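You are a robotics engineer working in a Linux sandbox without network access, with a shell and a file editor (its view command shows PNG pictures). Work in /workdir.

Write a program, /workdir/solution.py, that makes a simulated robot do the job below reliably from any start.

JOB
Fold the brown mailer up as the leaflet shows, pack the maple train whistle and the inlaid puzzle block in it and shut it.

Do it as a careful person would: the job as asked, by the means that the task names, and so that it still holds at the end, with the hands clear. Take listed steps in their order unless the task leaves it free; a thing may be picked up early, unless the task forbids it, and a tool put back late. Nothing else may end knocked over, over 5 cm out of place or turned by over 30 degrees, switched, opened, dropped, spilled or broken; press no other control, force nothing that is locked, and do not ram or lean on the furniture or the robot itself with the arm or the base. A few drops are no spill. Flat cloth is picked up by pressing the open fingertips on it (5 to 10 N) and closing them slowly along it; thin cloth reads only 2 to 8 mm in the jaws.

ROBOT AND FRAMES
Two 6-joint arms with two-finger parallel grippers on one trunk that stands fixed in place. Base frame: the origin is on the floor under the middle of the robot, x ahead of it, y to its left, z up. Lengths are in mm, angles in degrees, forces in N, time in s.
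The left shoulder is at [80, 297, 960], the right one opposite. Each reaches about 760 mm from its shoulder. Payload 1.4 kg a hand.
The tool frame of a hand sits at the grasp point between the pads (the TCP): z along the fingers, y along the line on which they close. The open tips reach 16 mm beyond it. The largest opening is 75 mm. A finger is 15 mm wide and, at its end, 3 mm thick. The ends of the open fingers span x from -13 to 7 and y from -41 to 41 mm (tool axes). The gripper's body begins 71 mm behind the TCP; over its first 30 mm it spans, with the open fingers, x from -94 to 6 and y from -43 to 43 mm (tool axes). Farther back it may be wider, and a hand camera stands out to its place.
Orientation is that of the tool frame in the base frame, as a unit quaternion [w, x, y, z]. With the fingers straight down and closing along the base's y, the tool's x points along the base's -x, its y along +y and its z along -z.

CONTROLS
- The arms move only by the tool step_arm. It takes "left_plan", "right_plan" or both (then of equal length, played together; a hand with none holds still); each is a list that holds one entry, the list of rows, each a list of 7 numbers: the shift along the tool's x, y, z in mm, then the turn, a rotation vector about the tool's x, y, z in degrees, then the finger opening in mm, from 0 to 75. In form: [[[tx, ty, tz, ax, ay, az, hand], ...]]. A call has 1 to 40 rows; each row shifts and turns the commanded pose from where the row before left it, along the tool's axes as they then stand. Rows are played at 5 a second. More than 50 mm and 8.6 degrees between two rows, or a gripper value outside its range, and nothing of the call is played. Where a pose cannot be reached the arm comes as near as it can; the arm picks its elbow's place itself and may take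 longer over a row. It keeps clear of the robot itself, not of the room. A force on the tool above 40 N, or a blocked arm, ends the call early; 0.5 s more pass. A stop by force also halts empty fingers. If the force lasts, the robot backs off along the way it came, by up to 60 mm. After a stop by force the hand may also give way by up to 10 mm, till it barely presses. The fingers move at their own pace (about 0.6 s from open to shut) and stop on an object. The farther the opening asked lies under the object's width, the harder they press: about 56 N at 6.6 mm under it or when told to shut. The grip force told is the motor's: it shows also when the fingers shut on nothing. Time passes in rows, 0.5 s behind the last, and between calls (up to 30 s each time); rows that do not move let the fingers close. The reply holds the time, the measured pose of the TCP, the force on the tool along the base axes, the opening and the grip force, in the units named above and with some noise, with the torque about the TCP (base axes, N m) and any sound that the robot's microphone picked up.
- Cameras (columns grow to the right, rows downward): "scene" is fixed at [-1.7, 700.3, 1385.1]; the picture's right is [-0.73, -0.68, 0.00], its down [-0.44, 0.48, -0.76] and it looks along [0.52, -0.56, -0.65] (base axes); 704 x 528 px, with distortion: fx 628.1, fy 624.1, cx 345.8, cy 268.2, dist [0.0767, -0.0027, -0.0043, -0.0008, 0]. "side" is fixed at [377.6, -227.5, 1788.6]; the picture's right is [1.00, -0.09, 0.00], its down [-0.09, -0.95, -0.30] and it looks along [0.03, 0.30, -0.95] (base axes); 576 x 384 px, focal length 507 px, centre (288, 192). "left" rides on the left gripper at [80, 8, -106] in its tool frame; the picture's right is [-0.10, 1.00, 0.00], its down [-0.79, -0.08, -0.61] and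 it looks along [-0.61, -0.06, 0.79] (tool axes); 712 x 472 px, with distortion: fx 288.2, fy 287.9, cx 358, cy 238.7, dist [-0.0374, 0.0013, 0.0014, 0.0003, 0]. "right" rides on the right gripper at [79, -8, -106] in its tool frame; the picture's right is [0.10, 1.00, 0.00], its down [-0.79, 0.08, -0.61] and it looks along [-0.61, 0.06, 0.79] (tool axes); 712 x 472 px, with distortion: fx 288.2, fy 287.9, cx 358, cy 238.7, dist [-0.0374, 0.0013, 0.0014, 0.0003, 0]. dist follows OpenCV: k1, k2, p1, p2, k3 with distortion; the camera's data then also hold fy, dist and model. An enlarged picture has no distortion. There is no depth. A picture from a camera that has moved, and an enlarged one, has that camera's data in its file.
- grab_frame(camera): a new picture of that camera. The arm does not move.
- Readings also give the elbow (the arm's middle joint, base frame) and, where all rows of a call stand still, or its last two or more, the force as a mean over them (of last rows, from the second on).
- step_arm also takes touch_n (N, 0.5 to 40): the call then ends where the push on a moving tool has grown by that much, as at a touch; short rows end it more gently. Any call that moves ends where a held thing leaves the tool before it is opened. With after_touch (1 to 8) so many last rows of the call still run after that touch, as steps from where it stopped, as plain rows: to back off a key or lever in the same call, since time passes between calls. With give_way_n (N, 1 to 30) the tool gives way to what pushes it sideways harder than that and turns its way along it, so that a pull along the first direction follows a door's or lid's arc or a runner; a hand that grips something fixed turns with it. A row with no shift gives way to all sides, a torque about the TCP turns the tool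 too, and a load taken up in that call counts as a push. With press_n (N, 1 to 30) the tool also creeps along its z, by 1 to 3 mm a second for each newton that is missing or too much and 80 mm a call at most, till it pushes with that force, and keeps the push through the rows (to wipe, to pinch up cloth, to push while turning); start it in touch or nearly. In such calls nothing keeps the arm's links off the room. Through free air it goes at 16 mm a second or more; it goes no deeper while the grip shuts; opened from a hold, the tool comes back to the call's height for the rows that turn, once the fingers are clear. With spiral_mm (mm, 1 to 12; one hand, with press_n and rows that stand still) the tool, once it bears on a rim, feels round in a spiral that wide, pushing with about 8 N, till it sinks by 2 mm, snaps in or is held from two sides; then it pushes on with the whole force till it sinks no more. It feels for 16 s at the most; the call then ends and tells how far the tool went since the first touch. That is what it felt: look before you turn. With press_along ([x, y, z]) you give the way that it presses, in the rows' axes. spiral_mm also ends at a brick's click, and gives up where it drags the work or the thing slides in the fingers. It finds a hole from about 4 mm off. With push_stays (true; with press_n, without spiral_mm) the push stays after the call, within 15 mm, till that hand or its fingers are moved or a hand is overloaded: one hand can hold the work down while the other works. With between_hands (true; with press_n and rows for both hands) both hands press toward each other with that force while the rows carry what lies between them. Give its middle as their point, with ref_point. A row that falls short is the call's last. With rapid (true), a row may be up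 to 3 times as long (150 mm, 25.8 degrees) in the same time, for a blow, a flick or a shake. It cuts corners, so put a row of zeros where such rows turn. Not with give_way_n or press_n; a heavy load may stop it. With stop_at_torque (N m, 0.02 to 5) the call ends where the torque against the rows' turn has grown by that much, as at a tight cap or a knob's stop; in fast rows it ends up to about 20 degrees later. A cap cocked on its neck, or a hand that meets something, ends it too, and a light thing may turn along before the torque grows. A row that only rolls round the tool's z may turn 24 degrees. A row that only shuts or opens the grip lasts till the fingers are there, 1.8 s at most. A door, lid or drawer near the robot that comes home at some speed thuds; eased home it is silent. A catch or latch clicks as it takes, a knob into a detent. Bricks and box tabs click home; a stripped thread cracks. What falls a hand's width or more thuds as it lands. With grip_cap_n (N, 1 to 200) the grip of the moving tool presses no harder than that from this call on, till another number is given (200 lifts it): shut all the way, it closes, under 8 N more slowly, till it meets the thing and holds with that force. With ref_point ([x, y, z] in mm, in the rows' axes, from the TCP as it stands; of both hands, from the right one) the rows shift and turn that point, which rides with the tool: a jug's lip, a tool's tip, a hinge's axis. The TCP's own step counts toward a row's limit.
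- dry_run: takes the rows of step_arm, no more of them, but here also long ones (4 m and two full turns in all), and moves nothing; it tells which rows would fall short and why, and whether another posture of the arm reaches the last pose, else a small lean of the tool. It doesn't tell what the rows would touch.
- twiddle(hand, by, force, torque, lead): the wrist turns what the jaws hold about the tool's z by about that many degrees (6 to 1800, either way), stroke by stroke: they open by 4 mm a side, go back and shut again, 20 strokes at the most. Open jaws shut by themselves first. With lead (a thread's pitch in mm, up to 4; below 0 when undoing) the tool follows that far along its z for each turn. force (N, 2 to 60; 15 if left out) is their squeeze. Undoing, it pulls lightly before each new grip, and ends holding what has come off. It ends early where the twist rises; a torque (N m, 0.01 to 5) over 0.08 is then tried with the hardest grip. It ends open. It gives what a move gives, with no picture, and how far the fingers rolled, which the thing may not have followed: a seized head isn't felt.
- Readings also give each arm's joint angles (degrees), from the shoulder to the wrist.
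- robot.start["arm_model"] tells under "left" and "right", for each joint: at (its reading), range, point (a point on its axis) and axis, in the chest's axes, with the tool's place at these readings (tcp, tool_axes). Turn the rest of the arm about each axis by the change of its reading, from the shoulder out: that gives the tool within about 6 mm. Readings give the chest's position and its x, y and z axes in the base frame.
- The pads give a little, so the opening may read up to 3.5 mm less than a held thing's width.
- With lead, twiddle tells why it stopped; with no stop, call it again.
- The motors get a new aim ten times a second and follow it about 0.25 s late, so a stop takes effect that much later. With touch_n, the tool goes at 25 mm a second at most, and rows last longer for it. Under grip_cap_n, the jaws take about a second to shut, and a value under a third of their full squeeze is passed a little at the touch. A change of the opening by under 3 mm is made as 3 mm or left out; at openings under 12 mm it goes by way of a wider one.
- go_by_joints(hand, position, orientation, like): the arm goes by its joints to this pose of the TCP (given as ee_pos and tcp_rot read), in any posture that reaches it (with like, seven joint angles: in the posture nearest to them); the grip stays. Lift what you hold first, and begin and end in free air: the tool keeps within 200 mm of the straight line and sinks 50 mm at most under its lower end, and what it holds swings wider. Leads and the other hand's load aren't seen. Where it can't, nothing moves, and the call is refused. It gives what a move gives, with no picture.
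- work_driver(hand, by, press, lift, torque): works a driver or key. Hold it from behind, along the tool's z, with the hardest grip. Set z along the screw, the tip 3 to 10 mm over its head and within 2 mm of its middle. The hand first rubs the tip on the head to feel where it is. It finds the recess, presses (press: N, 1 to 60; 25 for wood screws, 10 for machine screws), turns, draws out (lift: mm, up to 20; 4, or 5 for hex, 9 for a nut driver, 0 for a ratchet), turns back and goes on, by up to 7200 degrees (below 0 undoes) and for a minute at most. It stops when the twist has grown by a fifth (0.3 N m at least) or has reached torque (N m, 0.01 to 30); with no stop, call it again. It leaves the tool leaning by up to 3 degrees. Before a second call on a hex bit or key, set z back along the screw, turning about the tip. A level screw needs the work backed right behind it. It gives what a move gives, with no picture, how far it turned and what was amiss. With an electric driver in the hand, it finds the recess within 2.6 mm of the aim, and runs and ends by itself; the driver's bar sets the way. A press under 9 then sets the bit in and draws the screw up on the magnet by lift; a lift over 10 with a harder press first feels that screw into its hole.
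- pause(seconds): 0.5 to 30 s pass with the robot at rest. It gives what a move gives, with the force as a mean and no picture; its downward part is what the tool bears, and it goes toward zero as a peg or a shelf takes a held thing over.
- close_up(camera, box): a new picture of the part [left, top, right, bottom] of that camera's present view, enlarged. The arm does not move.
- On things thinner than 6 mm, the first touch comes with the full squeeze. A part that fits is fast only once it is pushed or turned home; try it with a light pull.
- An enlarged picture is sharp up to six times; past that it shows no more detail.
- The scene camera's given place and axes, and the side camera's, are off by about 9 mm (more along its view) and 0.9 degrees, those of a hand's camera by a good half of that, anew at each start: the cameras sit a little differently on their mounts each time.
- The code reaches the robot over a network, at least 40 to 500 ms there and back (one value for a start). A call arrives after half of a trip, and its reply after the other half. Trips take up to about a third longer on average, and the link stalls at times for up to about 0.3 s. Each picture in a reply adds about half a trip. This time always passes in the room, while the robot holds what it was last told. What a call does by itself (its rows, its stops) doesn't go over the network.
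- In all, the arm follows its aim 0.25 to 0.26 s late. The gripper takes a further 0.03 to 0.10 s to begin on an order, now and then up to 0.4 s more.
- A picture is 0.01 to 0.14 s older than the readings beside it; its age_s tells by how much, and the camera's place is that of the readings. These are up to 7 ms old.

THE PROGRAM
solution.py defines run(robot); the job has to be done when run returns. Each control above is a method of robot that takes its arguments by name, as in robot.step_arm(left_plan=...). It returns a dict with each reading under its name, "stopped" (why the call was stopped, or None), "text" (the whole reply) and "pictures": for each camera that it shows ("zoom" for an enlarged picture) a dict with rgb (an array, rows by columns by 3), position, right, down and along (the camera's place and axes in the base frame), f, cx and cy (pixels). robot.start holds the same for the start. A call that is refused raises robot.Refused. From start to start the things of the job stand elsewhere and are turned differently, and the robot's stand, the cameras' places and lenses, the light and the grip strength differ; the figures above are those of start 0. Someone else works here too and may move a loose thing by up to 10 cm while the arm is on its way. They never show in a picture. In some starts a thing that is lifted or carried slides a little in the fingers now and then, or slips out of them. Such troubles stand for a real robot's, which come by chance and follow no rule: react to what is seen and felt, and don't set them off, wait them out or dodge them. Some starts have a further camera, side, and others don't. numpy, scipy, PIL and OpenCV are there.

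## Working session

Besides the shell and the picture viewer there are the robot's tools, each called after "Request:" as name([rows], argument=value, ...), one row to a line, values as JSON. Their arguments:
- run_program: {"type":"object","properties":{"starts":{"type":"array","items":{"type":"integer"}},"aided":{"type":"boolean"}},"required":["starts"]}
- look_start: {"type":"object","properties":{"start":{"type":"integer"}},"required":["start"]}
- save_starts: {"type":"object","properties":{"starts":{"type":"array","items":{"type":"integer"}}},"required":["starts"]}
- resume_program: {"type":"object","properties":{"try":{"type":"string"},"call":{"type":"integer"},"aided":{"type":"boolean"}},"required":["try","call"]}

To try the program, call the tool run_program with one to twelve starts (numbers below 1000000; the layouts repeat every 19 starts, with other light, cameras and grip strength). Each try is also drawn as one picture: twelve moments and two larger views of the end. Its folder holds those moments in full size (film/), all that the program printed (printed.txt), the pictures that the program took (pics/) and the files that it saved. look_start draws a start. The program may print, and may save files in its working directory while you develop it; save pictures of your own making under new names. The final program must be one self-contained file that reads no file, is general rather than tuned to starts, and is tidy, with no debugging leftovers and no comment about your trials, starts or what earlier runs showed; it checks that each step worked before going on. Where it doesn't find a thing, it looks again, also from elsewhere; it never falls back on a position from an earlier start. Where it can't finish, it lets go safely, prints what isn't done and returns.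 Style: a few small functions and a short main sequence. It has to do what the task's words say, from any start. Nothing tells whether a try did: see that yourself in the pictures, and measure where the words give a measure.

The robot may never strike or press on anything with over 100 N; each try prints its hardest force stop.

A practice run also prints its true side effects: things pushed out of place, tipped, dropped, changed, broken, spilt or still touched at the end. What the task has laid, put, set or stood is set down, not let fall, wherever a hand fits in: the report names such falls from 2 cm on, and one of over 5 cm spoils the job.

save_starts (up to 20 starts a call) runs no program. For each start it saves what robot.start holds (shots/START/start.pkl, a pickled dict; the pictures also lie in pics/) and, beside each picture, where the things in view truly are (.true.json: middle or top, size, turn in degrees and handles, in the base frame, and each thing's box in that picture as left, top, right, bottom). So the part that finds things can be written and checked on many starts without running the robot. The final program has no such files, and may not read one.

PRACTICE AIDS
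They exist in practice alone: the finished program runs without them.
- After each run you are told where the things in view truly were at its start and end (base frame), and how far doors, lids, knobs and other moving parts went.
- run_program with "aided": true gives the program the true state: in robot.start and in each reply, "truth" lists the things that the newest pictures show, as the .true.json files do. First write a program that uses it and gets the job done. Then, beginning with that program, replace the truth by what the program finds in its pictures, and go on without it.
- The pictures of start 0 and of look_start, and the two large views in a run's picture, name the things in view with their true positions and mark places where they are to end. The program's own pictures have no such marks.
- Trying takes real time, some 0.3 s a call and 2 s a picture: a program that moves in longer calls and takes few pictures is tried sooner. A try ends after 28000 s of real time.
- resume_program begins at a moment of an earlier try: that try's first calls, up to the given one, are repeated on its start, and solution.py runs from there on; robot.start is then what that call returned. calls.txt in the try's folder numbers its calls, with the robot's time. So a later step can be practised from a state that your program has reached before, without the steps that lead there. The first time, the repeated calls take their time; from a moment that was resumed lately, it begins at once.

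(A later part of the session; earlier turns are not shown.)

```bash
cd /workdir; ls runs | tail -12; ls runs/068_start1912; cat src/a_geometry.py src/b_arm.py src/c_mailer.py
```

```text
064_start51
065_start44
066_start51
067_start44
068_start1900
068_start1904
068_start1905
068_start1909
068_start1911
068_start1912
068_start1914
068_start1915
calls.txt
film
film.png
log.txt
marks.pkl
obs
pics
printed.txt
solution.py
trace.txt
trim.txt
"""Fold a roll-end mailer (FEFCO 0427), pack a whistle and a puzzle block in it and shut it.

Lengths are in mm, angles in degrees, forces in N; a pose is a 4 x 4 matrix. The mailer's own frame
lies on the table under the middle of its floor, x toward the lid and y to the left.
"""
import re
from collections.abc import Callable
from contextlib import contextmanager, suppress
from copy import deepcopy
from dataclasses import dataclass, replace
from functools import cache, cached_property

import cv2
import numpy as np
from scipy.ndimage import gaussian_filter1d, map_coordinates
from scipy.spatial.distance import cdist
from scipy.spatial.transform import Rotation

X, Y, Z = np.eye(3)
TABLE = 740.0


class Unfinished(Exception):
    """A step that could not be made to work."""


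class Astray(Unfinished):
    """Things are not as a motion was planned for; it is broken off, to be planned anew."""

    def __str__(self):
        return "things are not where they were seen"


# ---------------------------------------------------------------- geometry

def vec(*values):
    return np.array(values, float)


def unit(v):
    return v / np.linalg.norm(v, axis=-1, keepdims=True)


def dot(a, b):
    return (a * b).sum(-1)


def turn(axis, angle):
    return Rotation.from_rotvec(np.multiply.outer(angle, axis), degrees=True).as_matrix()


def pose(position=(0, 0, 0), rotation=np.eye(3)):
    matrix = np.zeros(np.broadcast_shapes(np.shape(position)[:-1], rotation.shape[:-2]) + (4, 4))
    matrix[..., :3, :3], matrix[..., :3, 3], matrix[..., 3, 3] = rotation, position, 1
    return matrix


def inverse(matrix):
    return pose(-matrix[:3, :3].T @ matrix[:3, 3], matrix[:3, :3].T)


def apply(matrix, points):
    shift = matrix[..., :3, 3] if np.ndim(points) == 1 else matrix[..., None, :3, 3]
    return np.asarray(points, float) @ matrix[..., :3, :3].swapaxes(-1, -2) + shift


def on_table(place):
    """The pose for a place on the table: x, y and heading."""
    return pose(np.multiply(place, (1, 1, 0)) + TABLE * Z, turn(Z, np.asarray(place)[..., 2]))


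def from_twist(twist):
    return pose(twist[..., :3], turn(twist[..., 3:], 1))


def to_twist(matrix):
    return np.concatenate([matrix[..., :3, 3], Rotation.from_matrix(matrix[..., :3, :3]).as_rotvec(degrees=True)], -1)


def axes_from(z, x):
    y = unit(np.cross(z, x))
    return np.stack([np.cross(y, unit(z)), y, unit(z)], -1)


def aim(heading, pitch, roll=0):
    """Tool axes with the fingers toward a heading, pitched below level; unrolled, they close sideways."""
    return turn(Z, heading) @ turn(Y, pitch - 90) @ np.diag([-1.0, 1, -1]) @ turn(Z, roll)


def cos_sin(angle):
    return np.cos(np.radians(angle)), np.sin(np.radians(angle))


def between(a, b, angle):
    """The direction at an angle from one direction toward another, square to it."""
    cos, sin = cos_sin(np.expand_dims(angle, -1))
    return cos * a + sin * b


def grid(*ranges):
    """All combinations of some values, as one flat array for each range."""
    return [values.ravel() for values in np.meshgrid(*ranges, indexing="ij")]


def wrapped(angle, period=360):
    return (angle + period / 2) % period - period / 2
# ---------------------------------------------------------------- arm kinematics

LEFT, RIGHT = 1, -1
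HAND = {LEFT: "left", RIGHT: "right"}
UPPER_ARM, FOREARM, ELBOW_BEND, WRIST_LINK = 264.0, 252.2, 13.77, 74.0
WRIST = vec(-44, 0, -166.3)                      # the wrist's centre in the tool frame
JOINT_LOW, JOINT_HIGH = vec(-147, -87, 30, -87, 3, -117), vec(172, 117, 174, 87, 177, 117)
STIFFNESS = vec(80, 80, 80, 12, 12, 12)          # N m / rad
FRICTION_LAG = vec(0.17, 0.58, 0.2, 0.15, 0.3, 0.3)
DROOP = vec(0, -0.6, 0, 0, 0, 0)                 # what the commands must make up for the arm's weight
SAG = vec(0, 0.14, 0, 0.3, 0.7, 0.5) / 100       # hidden bend for each mm of the gripper's lever
FINGERTIP = vec(5, 0, 15.5)
PLATFORM_FRONT, PLATFORM_TOP = 162.0, 872.0     # the plate that the arms stand on


def shoulder(side):
    return vec(60, 300 * side, 960)


def linkage(side, joints):
    """A point on each joint's axis, these axes, and the tool's pose, for one set of angles or many."""
    swing, upper, elbow, pitch, yaw, roll = np.moveaxis(joints, -1, 0)
    forward, hand = between(X, Y, -side * swing), upper + elbow + pitch
    across = np.cross(Z, forward)
    root = shoulder(side) + 20 * forward
    middle = root + UPPER_ARM * between(Z, forward, upper)
    bend = middle + FOREARM * between(Z, forward, upper + elbow - ELBOW_BEND)
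    wrist = bend + WRIST_LINK * between(Z, forward, hand)
    fingers = between(between(Z, forward, hand), across, side * (yaw - 90))
    tool = axes_from(fingers, between(Z, forward, hand + 90)) @ turn(Z, -side * roll)
    points = np.broadcast_arrays(shoulder(side), root, middle, bend, wrist, wrist)
    axes = np.broadcast_arrays(-side * Z, across, across, across, side * between(Z, forward, hand - 90), -side * fingers)
    return np.stack(points, -2), np.stack(axes, -2), pose(wrist - tool @ WRIST, tool)


def solve_joints(side, tool):
    """Joint angles for a tool pose; out of reach, the elbow's angle comes out below its limit."""
    wrist = apply(tool, WRIST) - shoulder(side)
    heading = np.degrees(np.arctan2(wrist[..., 1], wrist[..., 0]))
    forward, thumb, fingers = between(X, Y, heading), tool[..., :3, 0], tool[..., :3, 2]
    hand = (np.degrees(np.arctan2(dot(fingers, forward), fingers[..., 2])) + 45) % 360 - 45
    rise, run = cos_sin(hand)
    out, up = dot(wrist, forward) - 20 - WRIST_LINK * run, wrist[..., 2] - WRIST_LINK * rise
    stretch = (out ** 2 + up ** 2 - UPPER_ARM ** 2 - FOREARM ** 2) / (2 * UPPER_ARM * FOREARM)
    elbow = np.arccos(np.clip(stretch, -1, 1))
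    upper = np.degrees(np.arctan2(out, up) - np.arctan2(FOREARM * np.sin(elbow), UPPER_ARM + FOREARM * np.cos(elbow)))
    elbow = np.degrees(elbow) + ELBOW_BEND
    yaw = np.degrees(np.arcsin(np.clip(dot(fingers, np.cross(Z, forward)), -1, 1)))
    unrolled = between(Z, forward, hand + 90)
    roll = np.degrees(np.arctan2(dot(np.cross(unrolled, thumb), fingers), dot(unrolled, thumb)))
    return np.stack([-side * heading, upper, elbow, hand - upper - elbow, 90 + side * yaw, -side * roll], -1)


def joint_torques(side, joints, force, point):
    """Torques (N mm) with which the joints exert a force at a point given in the tool frame."""
    points, axes, tool = linkage(side, joints)
    return np.cross(axes, apply(tool, point)[..., None, :] - points) @ force


def sag(side, joints):
    return SAG * joint_torques(side, joints, -Z, (-40, 0, -100))


def true_pose(side, joints, errors):
    """Where the tool is at these readings; errors are six joint offsets and a shift."""
    return pose(errors[..., 6:9]) @ linkage(side, joints + errors[..., :6] + sag(side, joints))[2]


def readings_for(side, tool, errors):
    joints = solve_joints(side, pose(-errors[6:9]) @ tool) - errors[:6]
    return joints - sag(side, joints)


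def joint_margin(joints):
    return np.minimum(joints - JOINT_LOW, JOINT_HIGH - joints).min(-1)
# ---------------------------------------------------------------- the mailer's shape

BOARD = 3.0
CREASE_RANGE = {"front": (-1, 125), "back": (-1, 125), "lid": (-60, 92), "tuck": (-30, 130), "outer": (-1, 95),
                "inner": (-2, 90), "ear": (-30, 135), "wing": (-30, 176)}


@dataclass
class Panel:
    parent: str
    hinge: np.ndarray      # a point on the crease, in the flat blank
    axis: np.ndarray
    corners: np.ndarray    # convex outline in the flat blank, counter-clockwise


def make_panels():
    def panel(parent, hinge, axis, corners):
        hull = cv2.convexHull(np.float32(corners))[:, 0]
        return Panel(parent, vec(*hinge, BOARD / 2), axis, hull.astype(float))

    def mirrored(corners, sx, sy):
        return [(sx * x, sy * y) for x, y in corners]

    def wide(corners):
        return corners + mirrored(corners, 1, -1)

    def long(corners, side):
        return mirrored(corners, 1, side) + mirrored(corners, -1, side)

    ear = [(62, 95), (116, 95), (114, 125.5), (100, 150.3), (66, 150.3), (62, 147)]
    wing = [(121.5, 88), (227, 88), (209.5, 137.5), (170.5, 137.5), (154, 129.5), (141, 121), (132, 113),
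            (126, 105), (122.3, 96)]
    panels = {
        "floor": panel("", (0, 0), X, wide([(59, 98.2), (-59, 98.2)])),
        "front": panel("floor", (-59, 0), Y, wide([(-59, 95.7), (-118.3, 95.7)])),
        "back": panel("floor", (59, 0), -Y, wide([(59, 95.7), (118.5, 95.7)])),
        "lid": panel("back", (118.3, 0), -Y, wide([(118.5, 88), (233.7, 88)])),
        "tuck": panel("lid", (233.7, 0), -Y, wide([(233.7, 82.7), (264, 82.7), (276, 80), (284, 71), (286.5, 60)])),
    }
    for side, name in HAND.items():
        for part, parent, crease, corners in (
                ("outer", "floor", 98.2, long([(60.6, 98.2), (60.6, 157.5)], side)),
                ("rim", f"{name} outer", 157.3, long([(56.6, 157.5), (56.6, 164)], side)),
                ("inner", f"{name} rim", 164, long([(56.3, 164), (53.6, 222)], side)),
                ("front ear", "front", 95, mirrored(ear, -1, side)),
                ("back ear", "back", 95, mirrored(ear, 1, side)),
                ("wing", "lid", 87.7, mirrored(wing, 1, side))):
            panels[f"{name} {part}"] = panel(parent, (0, side * crease), side * X, corners)
    return panels


PANELS = make_panels()
FOLDED_BY = {name: name.replace("rim", "inner") for name in list(PANELS)[1:]}     # both creases of a rim bend alike
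HINGES = list(dict.fromkeys(FOLDED_BY.values()))


def springs_back_to(angle):
    """Where a crease comes to rest after it has been folded this far."""
    return 0.57 * angle - 6.6


def crease_turn(name, angles):
    fold = turn(PANELS[name].axis, angles[FOLDED_BY[name]])
    return pose(PANELS[name].hinge - fold @ PANELS[name].hinge, fold)


def panel_pose(name, angles):
    """The pose that takes a panel from the flat blank to where it is when the creases are at these angles."""
    return np.eye(4) if name == "floor" else panel_pose(PANELS[name].parent, angles) @ crease_turn(name, angles)


def panel_poses(place, angles):
    poses = {"floor": place}
    for name in FOLDED_BY:
        poses[name] = poses[PANELS[name].parent] @ crease_turn(name, angles)
    return poses


@cache
def carried_by(crease):
    """For each panel, whether it turns with the one that is joined on at this crease."""
    return sum((carried_by(name) for name in PANELS if PANELS[name].parent == crease), np.isin(list(PANELS), crease))


def hanging_on(hinges):
    return np.any([carried_by(name) & (hinge in hinges) for name, hinge in FOLDED_BY.items()], 0)


def edge_normals(corners):
    edges = np.roll(corners, -1, 0) - corners
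    return unit(np.column_stack([edges[:, 1], -edges[:, 0]]))


NORMALS = {name: edge_normals(panel.corners) for name, panel in PANELS.items()}


def outside_by(name, points):
    """How far points of the flat blank's plane lie outside a panel (below zero: inside)."""
    return (points[..., :2] @ NORMALS[name].T - (PANELS[name].corners * NORMALS[name]).sum(1)).max(-1)


def outline_samples(spacing=4.0):
    """Points along all panels' borders: (panel's number, point, outward normal, number of the crease it lies on or 0)."""
    samples = []
    for number, (name, panel) in enumerate(PANELS.items()):
        for start, end, normal in zip(panel.corners, np.roll(panel.corners, -1, 0), NORMALS[name]):
            count = max(1, int(np.linalg.norm(end - start) / spacing))
            for point in start + np.outer((np.arange(count) + 0.5) / count, end - start):
                joined = [k for k, other in enumerate(PANELS) if outside_by(other, point + normal) < 0.3 and other != name]
                tab = name.endswith("inner") and abs(point[1]) > 221 and 19 < abs(point[0]) < 43
                point = point + (3 * tab + 1.1 * bool(joined)) * normal
                if not (name == "front" and point[0] < -118 and abs(point[1]) < 12):
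                    samples.append((number, (*point, 0), (*normal, 0), max(number, *joined) if joined else 0))
    for x in np.r_[-41:-20:spacing, 21:42:spacing]:
        for y, inward in ((89.7, 1), (94.6, -1), (-89.7, -1), (-94.6, 1)):
            samples.append((0, (x, y, 0), (0, inward, 0), 0))
    return [np.array(column) for column in zip(*samples)]


SAMPLE_PANEL, SAMPLE_POINT, SAMPLE_NORMAL, SAMPLE_CREASE = outline_samples()
CORNER_POINT = np.array([(*corner, BOARD / 2, 1) for panel in PANELS.values() for corner in panel.corners])
CORNER_PANEL = np.repeat(np.arange(len(PANELS)), [len(panel.corners) for panel in PANELS.values()])
FIRST_CORNER = np.searchsorted(CORNER_PANEL, np.arange(len(PANELS)))
NEXT_CORNER = np.concatenate([np.roll(each, -1) for each in np.split(np.arange(len(CORNER_PANEL)), FIRST_CORNER[1:])])


def mailer_points(place, angles):
    """The outline's points in the base frame."""
    poses = np.array(list(panel_poses(place, angles).values()))[SAMPLE_PANEL]
    return dot(poses[:, :3, :3], SAMPLE_POINT[:, None]) + poses[:, :3, 3]
```

```bash
cd /workdir; cat src/d_vision.py
```

```text
# ---------------------------------------------------------------- pictures

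class Picture:
    """A camera's picture, with the arm's readings if the camera rides on a hand."""

    def __init__(self, camera, data, arm=None):
        self.camera, self.data, self.side = camera, data, arm and arm.side
        self.nominal = pose(data["position"], axes_from(vec(*data["along"]), vec(*data["right"])))
        if arm:
            self.joints, self.mount = arm.joints, inverse(arm.reading) @ self.nominal
        rgb = blurred(data["rgb"], 0.6)
        red, green, blue = rgb.transpose(2, 0, 1)
        self.size, self.bright, self.tan = vec(*red.shape[::-1]), rgb.max(2), red - blue + 0.15 * green
        dark = np.uint8((self.bright < 68) & (red - blue < 0.25 * red + 6))
        self.blocked = cv2.dilate(cv2.morphologyEx(dark, cv2.MORPH_OPEN, np.ones((7, 7))), np.ones((7, 7)))
        red, green, blue = np.log(blurred(rgb, 0.8) + 4).transpose(2, 0, 1)
        warmth, tint = red - blue, green - (red + blue) / 2
        grey = (abs(warmth + 0.05) < 0.2) & (abs(tint) < 0.05) & (self.bright > 110)
        self.warmth, self.tint = (each - np.median(np.r_[each[grey], 0]) for each in (warmth, tint))
        self.brown = np.clip(self.warmth / 0.16 - 0.6, 0, 1) * (self.tint > -0.03) * (self.tint < 0.2)

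    @cached_property
    def lines(self):
        """For each of eight directions, how clearly an edge runs square to it near each pixel."""
        down, right = np.gradient(blurred(np.log(np.maximum(self.tan, 0) + 25), 0.9))
        across = [abs(cos * right + sin * down) for cos, sin in zip(*np.float32(cos_sin(np.arange(8) * 22.5)))]
        return np.array([blurred(cv2.dilate(np.clip((across[k] - 1.5 * across[k - 4]) * 30 - 0.2, 0, 1), np.ones((3, 3))), 1.3)
                         for k in range(8)])

    def place(self, errors):
        held = true_pose(self.side, self.joints, errors) @ self.mount if self.side else self.nominal
        return held @ from_twist(errors[..., -12:-6]) @ from_twist(errors[..., -6:])

    def pixels(self, local):
        """Pixels of points given in the camera's frame."""
        depth = np.maximum(local[..., 2], 1e-3)
        x, y = local[..., 0] / depth, local[..., 1] / depth
        k1, k2, p1, p2, k3 = self.data.get("dist", [0] * 5)
        r2 = np.minimum(x * x + y * y, 4)
        gain = 1 + r2 * (k1 + r2 * (k2 + r2 * k3))
        x, y = x * gain + 2 * p1 * x * y + p2 * (r2 + 2 * x * x), y * gain + p1 * (r2 + 2 * y * y) + 2 * p2 * x * y
        return np.stack([self.data["cx"] + self.data["f"] * x,
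                         self.data["cy"] + self.data.get("fy", self.data["f"]) * y], -1)

    def block(self, centres, radii):
        """Leave out what lies behind some balls, given in the camera's frame."""
        for centre, radius, pixel in zip(centres, radii, self.pixels(centres)):
            if centre[2] > 2 * radius and (abs(centre[:2]) < 1.5 * centre[2]).all():
                cv2.circle(self.blocked, np.int32(pixel), int(self.data["f"] * radius / centre[2]), 1, -1)

    def at(self, image, pixels, *layer):
        columns, rows = np.moveaxis(np.clip(pixels + 0.5, 0, self.size - 1).astype(int), -1, 0)
        return image[(*layer, rows, columns)]

    def shows(self, pixels):
        return (abs(pixels - self.size / 2) < self.size / 2 - 3).all(-1) & (self.at(self.blocked, pixels) == 0)


def blurred(image, sigma):
    return cv2.GaussianBlur(np.float32(image), (0, 0), sigma)


@dataclass
class Outline:
    """Points on the borders of a thing's faces, as a camera would see them."""
    index: np.ndarray
    points: np.ndarray         # in the camera's frame
    pixels: np.ndarray
    normals: np.ndarray
    weights: np.ndarray        # zero where a point is hidden
    free: np.ndarray           # nothing of the thing itself lies behind the point

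    def seen(self):
        return Outline(*(values[self.weights > 0] for values in vars(self).values()))


def project(picture, index, points, outward, along, seen, free):
    pixels = picture.pixels(points)
    tangents = picture.pixels(points + along) - pixels
    normals = unit(tangents[..., ::-1] * (1, -1) + 1e-9)
    normals *= np.sign(dot(picture.pixels(points + outward) - pixels, normals))[..., None]
    weights = seen * (points[..., 2] > 30) * np.minimum(np.linalg.norm(tangents, axis=-1) * 1.5, 1)
    return Outline(index, points, pixels, normals, weights, free)


def mailer_outline(picture, camera, place, angles, without=(), every=1):
    """The mailer's outline in a picture; with a stack of places or of angles, a stack of outlines."""
    poses = np.stack(np.broadcast_arrays(*panel_poses(inverse(camera) @ place, angles).values()), -3)
    normals, origins = poses[..., :3, 2], poses[..., :3, 3]
    depths = dot(normals, origins) + BOARD / 2
    counted = ~hanging_on(without)
    index = np.flatnonzero(counted[SAMPLE_PANEL])[::every]
    panel, inner_face = poses[..., SAMPLE_PANEL[index], :3, :], depths[..., SAMPLE_PANEL[index]] < 0
    x, y, z, origin = np.moveaxis(panel, -1, 0)
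    middle = x * SAMPLE_POINT[index, :1] + y * SAMPLE_POINT[index, 1:2] + z * BOARD / 2 + origin
    outward = x * SAMPLE_NORMAL[index, :1] + y * SAMPLE_NORMAL[index, 1:2]
    points = middle + z * BOARD * (inner_face[..., None] - 0.5)
    folded = np.stack(np.broadcast_arrays(180, *map(angles.get, FOLDED_BY.values())), -1)[..., SAMPLE_CREASE[index]] > 40
    seen = (abs(dot(z, unit(points))) > 0.12) & folded & ((SAMPLE_CREASE[index] == 0) | ~inner_face)
    edge, spots = vec(PLATFORM_FRONT + 4, 0, PLATFORM_TOP) - camera[:3, 3], points @ camera[:3, :3].T
    seen &= (edge[0] * spots[..., 2] > edge[2] * spots[..., 0]) | (spots[..., 2] > edge[2])
    rays, corners = np.float32(points + outward), dot(poses[..., CORNER_PANEL, :3, :], CORNER_POINT[:, None])
    sides = np.cross(corners, corners[..., NEXT_CORNER, :]) * np.sign(depths[..., CORNER_PANEL, None])
    hit = np.logical_and.reduceat(rays @ np.float32(sides).swapaxes(-1, -2) > 0, FIRST_CORNER, -1) & counted
    hit &= SAMPLE_PANEL[index, None] != np.arange(len(PANELS))
    nearer = abs(rays @ normals.swapaxes(-1, -2)) > abs(depths[..., None, :])
    return project(picture, index, points, outward, np.cross(z, outward), seen & ~(hit & nearer).any(-1), ~hit.any(-1))


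def evidence(picture, outline):
    """How much the picture speaks for each point of the mailer's outline (below zero: against it)."""
    pixels, normals, free = outline.pixels, outline.normals, outline.free
    direction = np.round(np.arctan2(normals[..., 1], normals[..., 0]) * 8 / np.pi).astype(int) % 8
    inside, outside, far_inside, far_outside = (picture.at(picture.brown, pixels + step * normals) for step in (-2.5, 4, -7, 9))
    colours = np.where(free, inside - 0.3 - 0.7 * outside + 0.4 * (far_inside - far_outside - 1), inside + 0.5 * outside - 1.5)
    return outline.weights * picture.shows(pixels) * (picture.at(picture.lines, pixels, direction) - 0.35 + colours)


def edge_offsets(picture, outline, reaches):
    """For each outline point, how far along its normal the face ends, and whether it clearly does."""
    steps = np.arange(-reaches.max(initial=0) - 3, reaches.max(initial=0) + 3.1, 0.5)
    line = outline.pixels[:, None] + steps[:, None] * outline.normals[:, None]
    profile = map_coordinates(picture.tan, [line[..., 1], line[..., 0]], order=1, mode="nearest")
    drop = -2 * gaussian_filter1d(profile, 1.5, axis=1, order=1)
    drop = np.where(outline.free[:, None], drop, abs(drop)) * picture.shows(line) * (abs(steps) <= reaches[:, None])
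    best = np.clip((drop * np.exp(-0.5 * (steps / reaches[:, None]) ** 2)).argmax(1), 1, len(steps) - 2)
    before, peak, after = (drop[np.arange(len(best)), best + k] for k in (-1, 0, 1))
    offsets = steps[best] + 0.25 * np.clip((before - after) / (before - 2 * peak + after - 1e-9), -1, 1)
    return offsets, peak > 3


# ---------------------------------------------------------------- what is known from the pictures

EDGE_NOISE = 1.8                                 # pixels; generous, since neighbouring points err alike
SHAKE = vec(0.8, 0.8, 0.8, 0.15, 0.15, 0.15)     # what the model leaves unexplained in one picture
ARM_DOUBT = np.r_[0.5, 0.8, 0.8, 3, 1.3, 2.5, 15, 8, 5, 3.5, 3.5, 5, 0.4, 0.4, 0.4, SHAKE]
ARM_DRIFT = np.r_[0.05, 0.1, 0.1, 0.2, 0.2, 0.2, np.zeros(15)]       # from one posture to the next
SCENE_DOUBT = np.r_[6, 6, 12, 0.6, 0.6, 0.6, SHAKE]


class Belief:
    """A Gaussian estimate of the arms' and cameras' errors, the mailer's place and its crease angles."""

    def __init__(self):
        doubts = {"left": ARM_DOUBT, "right": ARM_DOUBT, "scene": SCENE_DOUBT, "place": vec(15, 15, 2),
                  **{name: vec(0.05) for name in HINGES}}
        ends = np.cumsum([len(doubt) for doubt in doubts.values()])
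        self.slots = {name: np.arange(end - len(doubts[name]), end) for name, end in zip(doubts, ends)}
        self.mean, self.free = np.zeros(ends[-1]), []      # the creases that may have moved between two looks
        self.covariance = np.diag(np.concatenate(list(doubts.values())) ** 2)

    def __getitem__(self, name):
        values = self.mean[self.slots[name]]
        return values if len(values) > 1 else values[0]

    def __setitem__(self, name, value):
        self.mean[self.slots[name]] = value

    def doubt(self, name):
        return np.sqrt(np.diag(self.covariance)[self.slots[name]]).max()

    def reset(self, name, value, doubt):
        slots = self.slots[name][-np.size(value):]
        self.mean[slots] = value
        self.covariance[slots, :] = self.covariance[:, slots] = 0
        self.covariance[slots, slots] = np.square(doubt)

    def loosen(self, name, doubt):
        self.covariance[self.slots[name], self.slots[name]] += np.square(doubt)

    def slacken(self, place, creases):
        self.loosen("place", place)
        for hinge in self.free:
            self.loosen(hinge, creases)

    def fix(self, angles):
        """Take note that some creases can move no more."""
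        for hinge, angle in angles.items():
            self.reset(hinge, angle, 0.05)
        self.free = [hinge for hinge in self.free if hinge not in angles]

    def adopt(self, other):
        self.mean, self.covariance = other.mean, other.covariance

    def expect(self, angles=(), doubt=15):
        """Take note of what a motion should have done; it may also have shifted the mailer."""
        self.loosen("place", (4, 4, 2))
        for name, angle in dict(angles).items():
            self.reset(name, angle, doubt)

    @contextmanager
    def supposing(self, changes):
        known = self.mean.copy()
        for name, value in changes.items():
            self[name] = value
        yield
        self.mean = known

    @property
    def place(self):
        return on_table(self["place"])

    @property
    def angles(self):
        return {name: self[name] for name in HINGES}

    def camera(self, picture):
        return picture.place(self[picture.camera])

    def outline(self, picture, angles=(), **options):
        return mailer_outline(picture, self.camera(picture), self.place, {**self.angles, **dict(angles)}, **options)

    def slopes(self, picture, outline):
        """How far each outline point moves along its normal for a unit change of each unknown."""
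        back, errors, local = inverse(self.camera(picture)), self[picture.camera], outline.points
        by_local = np.stack([dot(picture.pixels(local + 0.01 * axis) - outline.pixels, outline.normals) / 0.01
                             for axis in (X, Y, Z)], 1)

        def by_turning(frame, axis, centre):
            return np.radians(dot(np.cross(frame[:3, :3] @ axis, local - apply(frame, centre)), by_local))

        slopes = np.zeros((len(local), len(self.mean)))
        twists = to_twist(back @ picture.place(errors + 0.01 * np.eye(len(errors)))) / 0.01
        slopes[:, self.slots[picture.camera]] = -np.hstack([by_local, np.radians(np.cross(local, by_local))]) @ twists.T
        slopes[:, self.slots["place"]] = np.column_stack([by_local @ back[:3, :2], by_turning(back @ self.place, Z, 0 * Z)])
        for name, panel in list(panel_poses(back @ self.place, self.angles).items())[1:]:
            moved = carried_by(name)[SAMPLE_PANEL[outline.index]]
            slopes[:, self.slots[FOLDED_BY[name]][0]] += moved * by_turning(panel, PANELS[name].axis, PANELS[name].hinge)
        return slopes

    def refine(self, pictures, prior, slack):
        """From a guess that is within some mm, fit the outline to the pictures' edges."""
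        information = np.linalg.inv(prior.covariance)
        for share in (1, 0.6, 0.35, 0.2, 0.1, 0.05):
            parts = []
            for picture in pictures:
                outline = self.outline(picture).seen()
                reaches = np.minimum(2.5 + share * slack * picture.data["f"] / outline.points[:, 2], 40)
                offsets, clear = edge_offsets(picture, outline, reaches)
                parts.append((self.slopes(picture, outline), reaches, offsets, clear * outline.weights * (0.3 + 0.7 * outline.free)))
            slopes, reaches, offsets, clear = map(np.concatenate, zip(*parts))
            change = np.zeros_like(self.mean)
            for narrowing in (2, 3, 4, 6):
                scales = np.maximum(0.6, reaches / narrowing)
                weights = clear / (1 + ((offsets - slopes @ change) / scales) ** 2) ** 2 / EDGE_NOISE ** 2
                total = information + slopes.T @ (slopes * weights[:, None])
                change = np.linalg.solve(total, slopes.T @ (weights * offsets) + information @ (prior.mean - self.mean))
            self.mean += change
            for hinge in HINGES:
                self[hinge] = np.clip(self[hinge], *CREASE_RANGE[hinge.split()[-1]])
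        self.covariance = np.linalg.inv(total)

    def seek(self, pictures, reach, swing, step, without=()):
        """Try places all round the present one, and take the one that the pictures speak for most."""
        shifts = np.column_stack(grid(*[np.arange(-reach, reach + 1, step)] * 2, [0]))
        turns = np.arange(-swing, swing + 0.1, step / 3)
        scores = np.zeros((len(turns), len(shifts)))
        for picture in pictures:
            camera = self.camera(picture)
            for score, place in zip(scores, on_table(self["place"] + np.outer(turns, Z))):
                outline = mailer_outline(picture, camera, place, self.angles, without, every=step).seen()
                moved = picture.pixels(np.float32(outline.points + (shifts @ camera[:3, :3])[:, None]))
                score += evidence(picture, replace(outline, pixels=moved)).sum(-1) * step
        scores -= np.hypot(np.linalg.norm(shifts, axis=1), 3 * turns[:, None]) * 0.2
        best_turn, best_shift = np.unravel_index(scores.argmax(), scores.shape)
        self["place"] += shifts[best_shift] + turns[best_turn] * Z

    def merit(self, pictures, angles=(), without=()):
        """The evidence for the whole outline, in which each patch of a picture counts only once."""
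        total = 0
        for picture in pictures:
            outline = self.outline(picture, angles, without=without, every=2)
            patches = np.atleast_2d(np.clip(outline.pixels // 10, 0, 79).astype(int) @ (1, 80))
            patches += 6400 * np.arange(len(patches))[:, None]
            crowd = np.bincount(patches.ravel(), outline.weights.ravel())[patches]
            total += (evidence(picture, outline) / np.maximum(crowd, 1)).sum(-1)
        return total

    def scan(self, pictures, hinge, prior, span, step, without=()):
        """Try the angles of a crease, where an unexpected one has to be clearly better; gives the best one's score."""
        angles = np.unique(np.clip(self[hinge] + np.arange(-span, span + 1, step), *CREASE_RANGE[hinge.split()[-1]]))
        scores = self.merit(pictures, {hinge: angles}, without) - prior.surprise(hinge, angles)
        self[hinge] = angles[scores.argmax()]
        return scores.max()

    def scan_pair(self, pictures, hinge, next_hinge, prior, without):
        """Try two creases together, since a panel between two others shows little of itself."""
        def score(angle):
            self[hinge] = angle
            return self.scan(pictures, next_hinge, prior, 180, 6, without) - prior.surprise(hinge, angle)

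        score(max(np.arange(*CREASE_RANGE[hinge.split()[-1]], 4), key=score))

    def surprise(self, hinge, angle):
        return 1.5 * np.log1p(((angle - self[hinge]) / max(self.doubt(hinge), 3)) ** 2)

    def support(self, pictures, panels=np.ones(len(PANELS), bool)):
        """The evidence for some panels' outline, and how much of that outline is in view."""
        outlines = [self.outline(picture) for picture in pictures]
        return sum(np.array([evidence(picture, outline), outline.weights * picture.shows(outline.pixels)])
                   for picture, outline in zip(pictures, outlines)) @ panels[SAMPLE_PANEL]

    def attempt(self, pictures, reach, swing, step):
        """A new estimate: the place first, then the creases from the floor outward, then all together."""
        guess = deepcopy(self)
        loose = [hinge for hinge in HINGES if self.doubt(hinge) > 1]
        doubtful = [hinge for hinge in loose if self.doubt(hinge) > 6]
        guess.seek(pictures, reach, swing, step, doubtful)
        for again in (False, True):
            prior = deepcopy(self)
            for count, hinge in enumerate(loose, 1):
                later = [other for other in loose[count:] if other in doubtful and not again]
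                next_hinge = hinge.replace("outer", "inner").replace("lid", "tuck")
                if hinge in doubtful and next_hinge in later:
                    later.remove(next_hinge)
                    guess.scan_pair(pictures, hinge, next_hinge, self, later)
                guess.scan(pictures, hinge, self, 180 if hinge in doubtful else 16, 2, later)
            for name in ("place", *loose):
                prior.loosen(name, np.maximum(abs(guess[name] - self[name]) - 2 * self.doubt(name), 0))
            guess.refine(pictures, prior, 8)
            found, seen = guess.support(pictures, np.transpose([hanging_on([hinge]) for hinge in HINGES]))
            doubtful = loose = [hinge for hinge, poor in zip(HINGES, found < 0.3 * seen - 2) if hinge in doubtful or poor and hinge in loose]
        return guess, *guess.support(pictures)


# ---------------------------------------------------------------- the tray and the things to pack

LYING = 11.0                   # the height of a thing's middle above the table


@dataclass
class Thing:
    """A rectangular thing that lies flat."""
    name: str
    size: np.ndarray
    rim: float                 # how far above its middle its outline shows
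    shade: Callable            # gives for a picture a layer that is higher on the thing than round it
    enough: float              # the share of its outline that has to show
    spot: float = 0            # where it is to go, along the mailer's x
    pose: np.ndarray = None

    def distance(self, points):
        if self.pose is None:
            return points[..., 2] - TABLE
        return np.linalg.norm(np.maximum(abs(apply(inverse(self.pose), points)) - self.size / 2, 0), axis=-1)

    def locate(self, picture, camera, near, reach):
        """Look for the outline round a point of the table; takes note of its place if enough of it shows."""
        shade, place, swing = self.shade(picture), vec(*near[:2], 0), 90
        sides = [(out, along * share) for out, along in ((X, Y), (-X, Y), (Y, X), (-Y, X))
                 for share in np.linspace(-0.38, 0.38, int(2 + 6 * along @ self.size / self.size[0]))]
        outward, along = np.transpose(sides, (1, 0, 2))
        border = (outward / 2 + along) * self.size + (LYING + self.rim) * Z
        for step in (self.size[0] / 25 + 1.5, 2, 0.7):
            shifts = np.arange(-reach, reach + 0.1, step)
            places = place + np.column_stack(grid(shifts, shifts, np.arange(-swing, swing, 120 * step / self.size[0])))
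            frames = np.float32(inverse(camera) @ on_table(places))
            inner, outer = (picture.pixels(apply(frames, border + way * max(step, 2.5) * outward)) for way in (-1, 1))
            inside = picture.at(shade, inner)
            contrast = np.tanh(np.minimum(inside, np.quantile(inside, 0.35, 1)[:, None]) - picture.at(shade, outer))
            scores = (contrast * picture.shows(inner)).mean(1)
            place, reach, swing = places[scores.argmax()], 2 * step, 240 * step / self.size[0]
        self.score = scores.max()
        if scores.max() > self.enough:
            self.pose = on_table(place) @ pose(LYING * Z)
        return scores.max() > self.enough


def teal(picture):
    return 3 * np.clip(picture.tint - picture.warmth, 0, 1)


def pale(picture):
    return 3 * np.log(picture.bright + 20) + np.minimum(picture.warmth, 0.2)


def ruddy(picture):
    return 5 * np.clip(np.minimum(picture.warmth, 0.35) - 5 * picture.tint, 0, 0.5)


def make_things():
    return (Thing("tray", vec(200, 160, 22), -3, teal, 0.4), Thing("whistle", vec(110, 32, 17), 8.5, pale, 0.55, 31),
            Thing("puzzle block", vec(75, 48, 17), 0, ruddy, 0.4, -17))
```

```bash
cd /workdir; cat src/e_rig.py
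```

```text
# ---------------------------------------------------------------- moving the arms

@dataclass
class Way:
    """A waypoint: the tool's true pose, the opening, and a force for the fingertips to exert there."""
    tool: np.ndarray
    opening: float
    push: tuple = (0, 0, 0)
    at: tuple = tuple(FINGERTIP)       # where the force acts, in the tool frame

    def shifted(self, shift):
        return replace(self, tool=pose(shift) @ self.tool, push=(0, 0, 0))

    def within(self, frame):
        """This waypoint, given in a frame, in the base frame."""
        return Way(frame @ self.tool, self.opening, frame[:3, :3] @ vec(*self.push))

    def toward(self, other, share):
        twist = to_twist(inverse(self.tool) @ other.tool)
        tool = self.tool @ from_twist(share * twist)
        tip = (1 - share) * apply(self.tool, FINGERTIP) + share * apply(other.tool, FINGERTIP)
        tool[:3, 3] += tip - apply(tool, FINGERTIP)
        return Way(tool, (1 - share) * self.opening + share * other.opening,
                   (1 - share) * vec(*self.push) + share * vec(*other.push), other.at)


def steps_between(start, end, pace, turn_pace):
    twist = to_twist(inverse(start) @ end)
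    return int(np.ceil(max(np.linalg.norm(twist[:3]) / pace, np.linalg.norm(twist[3:]) / turn_pace, 1e-3)))


class Arm:
    """One arm: its last readings, the waypoint it is bound for and the command that takes it there."""

    def __init__(self, side, belief, reply):
        self.side, self.name, self.belief = side, HAND[side], belief
        self.read(reply)
        self.opening = min(self.width, 75.0)
        self.trim = np.zeros(6)
        self.load = np.zeros((0, 4))             # balls that fill what it carries
        self.restart()

    def read(self, reply):
        w, x, y, z = reply[f"{self.name}_tcp_rot"]
        self.reading = pose(reply[f"{self.name}_ee_pos"], Rotation.from_quat([x, y, z, w]).as_matrix())
        self.joints = solve_joints(self.side, self.reading)
        self.width, self.squeeze = reply[f"{self.name}_gripper_width"], reply[f"{self.name}_finger_force"]
        self.force = vec(*reply.get(f"{self.name}_mean force", reply[f"{self.name}_contact_force"]))

    def restart(self, command=None):
        """Go on from where a motion has ended early; after a stop, the robot takes the readings for its command."""
        self.command, self.goal, self.push = self.joints if command is None else command, self.joints, (0, 0, 0)
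        self.heading, self.unsure = np.zeros(6), True

    def tool_at(self, joints):
        return true_pose(self.side, joints, self.belief[self.name])

    def joints_for(self, tool):
        return readings_for(self.side, tool, self.belief[self.name])

    @property
    def tool(self):
        return self.tool_at(self.joints)

    @property
    def holds(self):
        return self.opening == 0 and self.width > 0.8

    @property
    def way(self):
        return Way(self.tool_at(self.goal), self.opening, self.push)

    def command_for(self, way):
        """Joint command for the next waypoint, ahead of it by the friction's lag and the springs' give."""
        joints = np.clip(self.joints_for(way.tool), JOINT_LOW, JOINT_HIGH)
        self.heading = np.clip(self.heading + (joints - self.goal) / 0.25, -1, 1)
        self.goal, self.push, self.opening = joints, way.push, way.opening * (way.opening > 12)
        give = np.degrees(joint_torques(self.side, joints, vec(*way.push), way.at) / 1000 / STIFFNESS)
        return np.clip(joints + give + FRICTION_LAG * self.heading + self.trim, JOINT_LOW, JOINT_HIGH)


class Rig:
    """The robot: both arms, the cameras and what has been learnt from them."""

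    def __init__(self, robot):
        self.robot, self.belief, self.clicks = robot, Belief(), 0
        self.arms = {side: Arm(side, self.belief, robot.start) for side in HAND}
        self.left, self.right = self.arms[LEFT], self.arms[RIGHT]
        self.tray, *self.items = make_things()
        self.near_end, self.far_end = 200.0, 600.0       # between these x the table is known to be free

    def call(self, control, **arguments):
        try:
            reply = getattr(self.robot, control)(**arguments)
        except self.robot.Refused as refusal:
            return {"stopped": "refused", "text": str(refusal)}
        self.clicks += reply["text"].count("click")
        if "left_ee_pos" in reply:
            for arm in self.arms.values():
                arm.read(reply)
        return reply

    def picture(self, camera):
        """A new picture, in which what the arms and their loads hide is marked."""
        holder = {arm.name: arm for arm in self.arms.values()}.get(camera)
        picture = Picture(camera, self.call("grab_frame", camera=camera)["pictures"][camera], holder)
        self.belief.reset(camera, 0 * SHAKE, SHAKE)
        back = inverse(self.belief.camera(picture))
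        for arm in self.arms.values():
            centres, radii = arm_balls(arm, arm.joints, arm.width)
            if arm is holder:
                centres, radii = apply(arm.tool, arm.load[:, :3]), arm.load[:, 3]
            picture.block(apply(back, centres), radii)
        return picture

    def learn(self, picture, reach=0, swing=0, step=4):
        """Fit the flat blank to a picture, and with it the camera's errors; tells whether the blank was made out."""
        guess = deepcopy(self.belief)
        guess.seek([picture], reach, swing, step)
        guess.refine([picture], self.belief, 8 + min(reach / 4, 20))
        found, seen = guess.support([picture])
        log(f"learn {picture.camera} {found:.0f}/{seen:.0f}")
        if found > max(0.45 * seen, 30):
            self.belief.adopt(guess)
        return found > max(0.45 * seen, 30)

    def study(self, pictures):
        """Make out the mailer's place and creases, nearby or else farther off; tells whether that has succeeded."""
        self.belief.slacken((3, 3, 1), 2)
        guess, found, seen = self.belief.attempt(pictures, 20, 8, 4)
        if found < 0.45 * seen:
            guess, found, seen = max((guess, found, seen), self.belief.attempt(pictures, 112, 32, 8), key=lambda each: each[1])
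        self.fit = found, seen
        if found > 0.33 * seen:
            self.belief.adopt(guess)
        return found > 0.33 * seen

    def glance(self, arm):
        """Correct the estimate from where a hand is, just before it touches the mailer."""
        picture = self.picture(arm.name)
        self.belief.loosen(arm.name, ARM_DRIFT)
        self.belief.slacken((0.5, 0.5, 0.2), 1)
        guess = deepcopy(self.belief)
        guess.refine([picture], self.belief, 8)
        found, seen = guess.support([picture])
        self.fit = found, seen
        if found < 0.3 * seen - 20:
            raise Astray
        if found > max(0.3 * seen, 15):
            self.belief.adopt(guess)

    def crease(self, hinge, expected):
        """A crease's angle as both hands see it from where they are."""
        self.belief.expect({hinge: expected}, 25)
        return self.belief.attempt([self.picture(name) for name in HAND.values()], 20, 8, 4)[0][hinge]

    def spot(self, picture, thing, near, reach):
        return thing.locate(picture, self.belief.camera(picture), near, reach)

    def other(self, arm):
        return self.arms[-arm.side]

    def move(self, paths, pace=35, rest=1, again=2, **options):
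        """Play the waypoints of one or both arms together, at so many mm a row; go on after a stop that has passed."""
        rows, legs, commands = {arm: [] for arm in paths}, [], {arm: [arm.command] for arm in paths}
        for leg in range(max(map(len, paths.values()))):
            spans = {arm: (arm.way, path[min(leg, len(path) - 1)]) for arm, path in paths.items()}
            count = max(steps_between(start.tool, end.tool, pace, min(7, pace / 2)) for start, end in spans.values())
            for step in range(1, count + 1):
                self.add_rows(rows, commands, {arm: start.toward(end, step / count) for arm, (start, end) in spans.items()})
            legs += [leg] * (max(map(len, rows.values())) - len(legs))
        for arm in rows:
            rows[arm] += [[0.0] * 6 + [float(arm.opening)]] * rest
        for first in range(0, len(legs) + rest, 40):
            reply = self.call("step_arm", **{f"{arm.name}_plan": [rows[arm][first:first + 40]] for arm in rows}, **options)
            if reply["stopped"] or "out of reach" in reply["text"]:
                found = re.search(r"row (\d+)", reply["text"])
                row = min(first + (int(found[1]) - 1 if found else 0), len(legs) - 1)
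                for arm in rows:
                    arm.restart(None if reply["stopped"] else np.mean(commands[arm][row:row + 2], 0))
                if not (reply["stopped"] and again) or max(np.linalg.norm(arm.force) for arm in rows) > 20:
                    return False
                left = {arm: path[min(legs[row], len(path) - 1):] for arm, path in paths.items()}
                return self.move(left, min(pace, 15), rest, again - 1, **options)
        return True

    @staticmethod
    def add_rows(rows, commands, ways):
        spans = {arm: (arm.command, arm.command_for(way)) for arm, way in ways.items()}
        count = max(steps_between(linkage(arm.side, start)[2], linkage(arm.side, end)[2], 45, 8)
                    for arm, (start, end) in spans.items())
        for arm, (start, end) in spans.items():
            commands[arm] += list(np.linspace(start, end, count + 1)[1:])
            tools = linkage(arm.side, np.array(commands[arm][-count - 1:]))[2]
            rows[arm] += [[*to_twist(inverse(before) @ after).tolist(), float(arm.opening)]
                          for before, after in zip(tools, tools[1:])]
            arm.command = end

    def settle(self, *arms, within=1.2, most=3):
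        """Correct the commands, by so many degrees at most, until the fingertips read where they are bound."""
        for _ in range(4):
            off = [arm for arm in arms
                   if np.linalg.norm(apply(arm.tool, FINGERTIP) - apply(arm.way.tool, FINGERTIP)) > within]
            if not off:
                return
            for arm in off:
                arm.trim = np.clip(arm.trim + 0.8 * (arm.goal - arm.joints), -most, most)
            self.move({arm: [arm.way] for arm in off})
```

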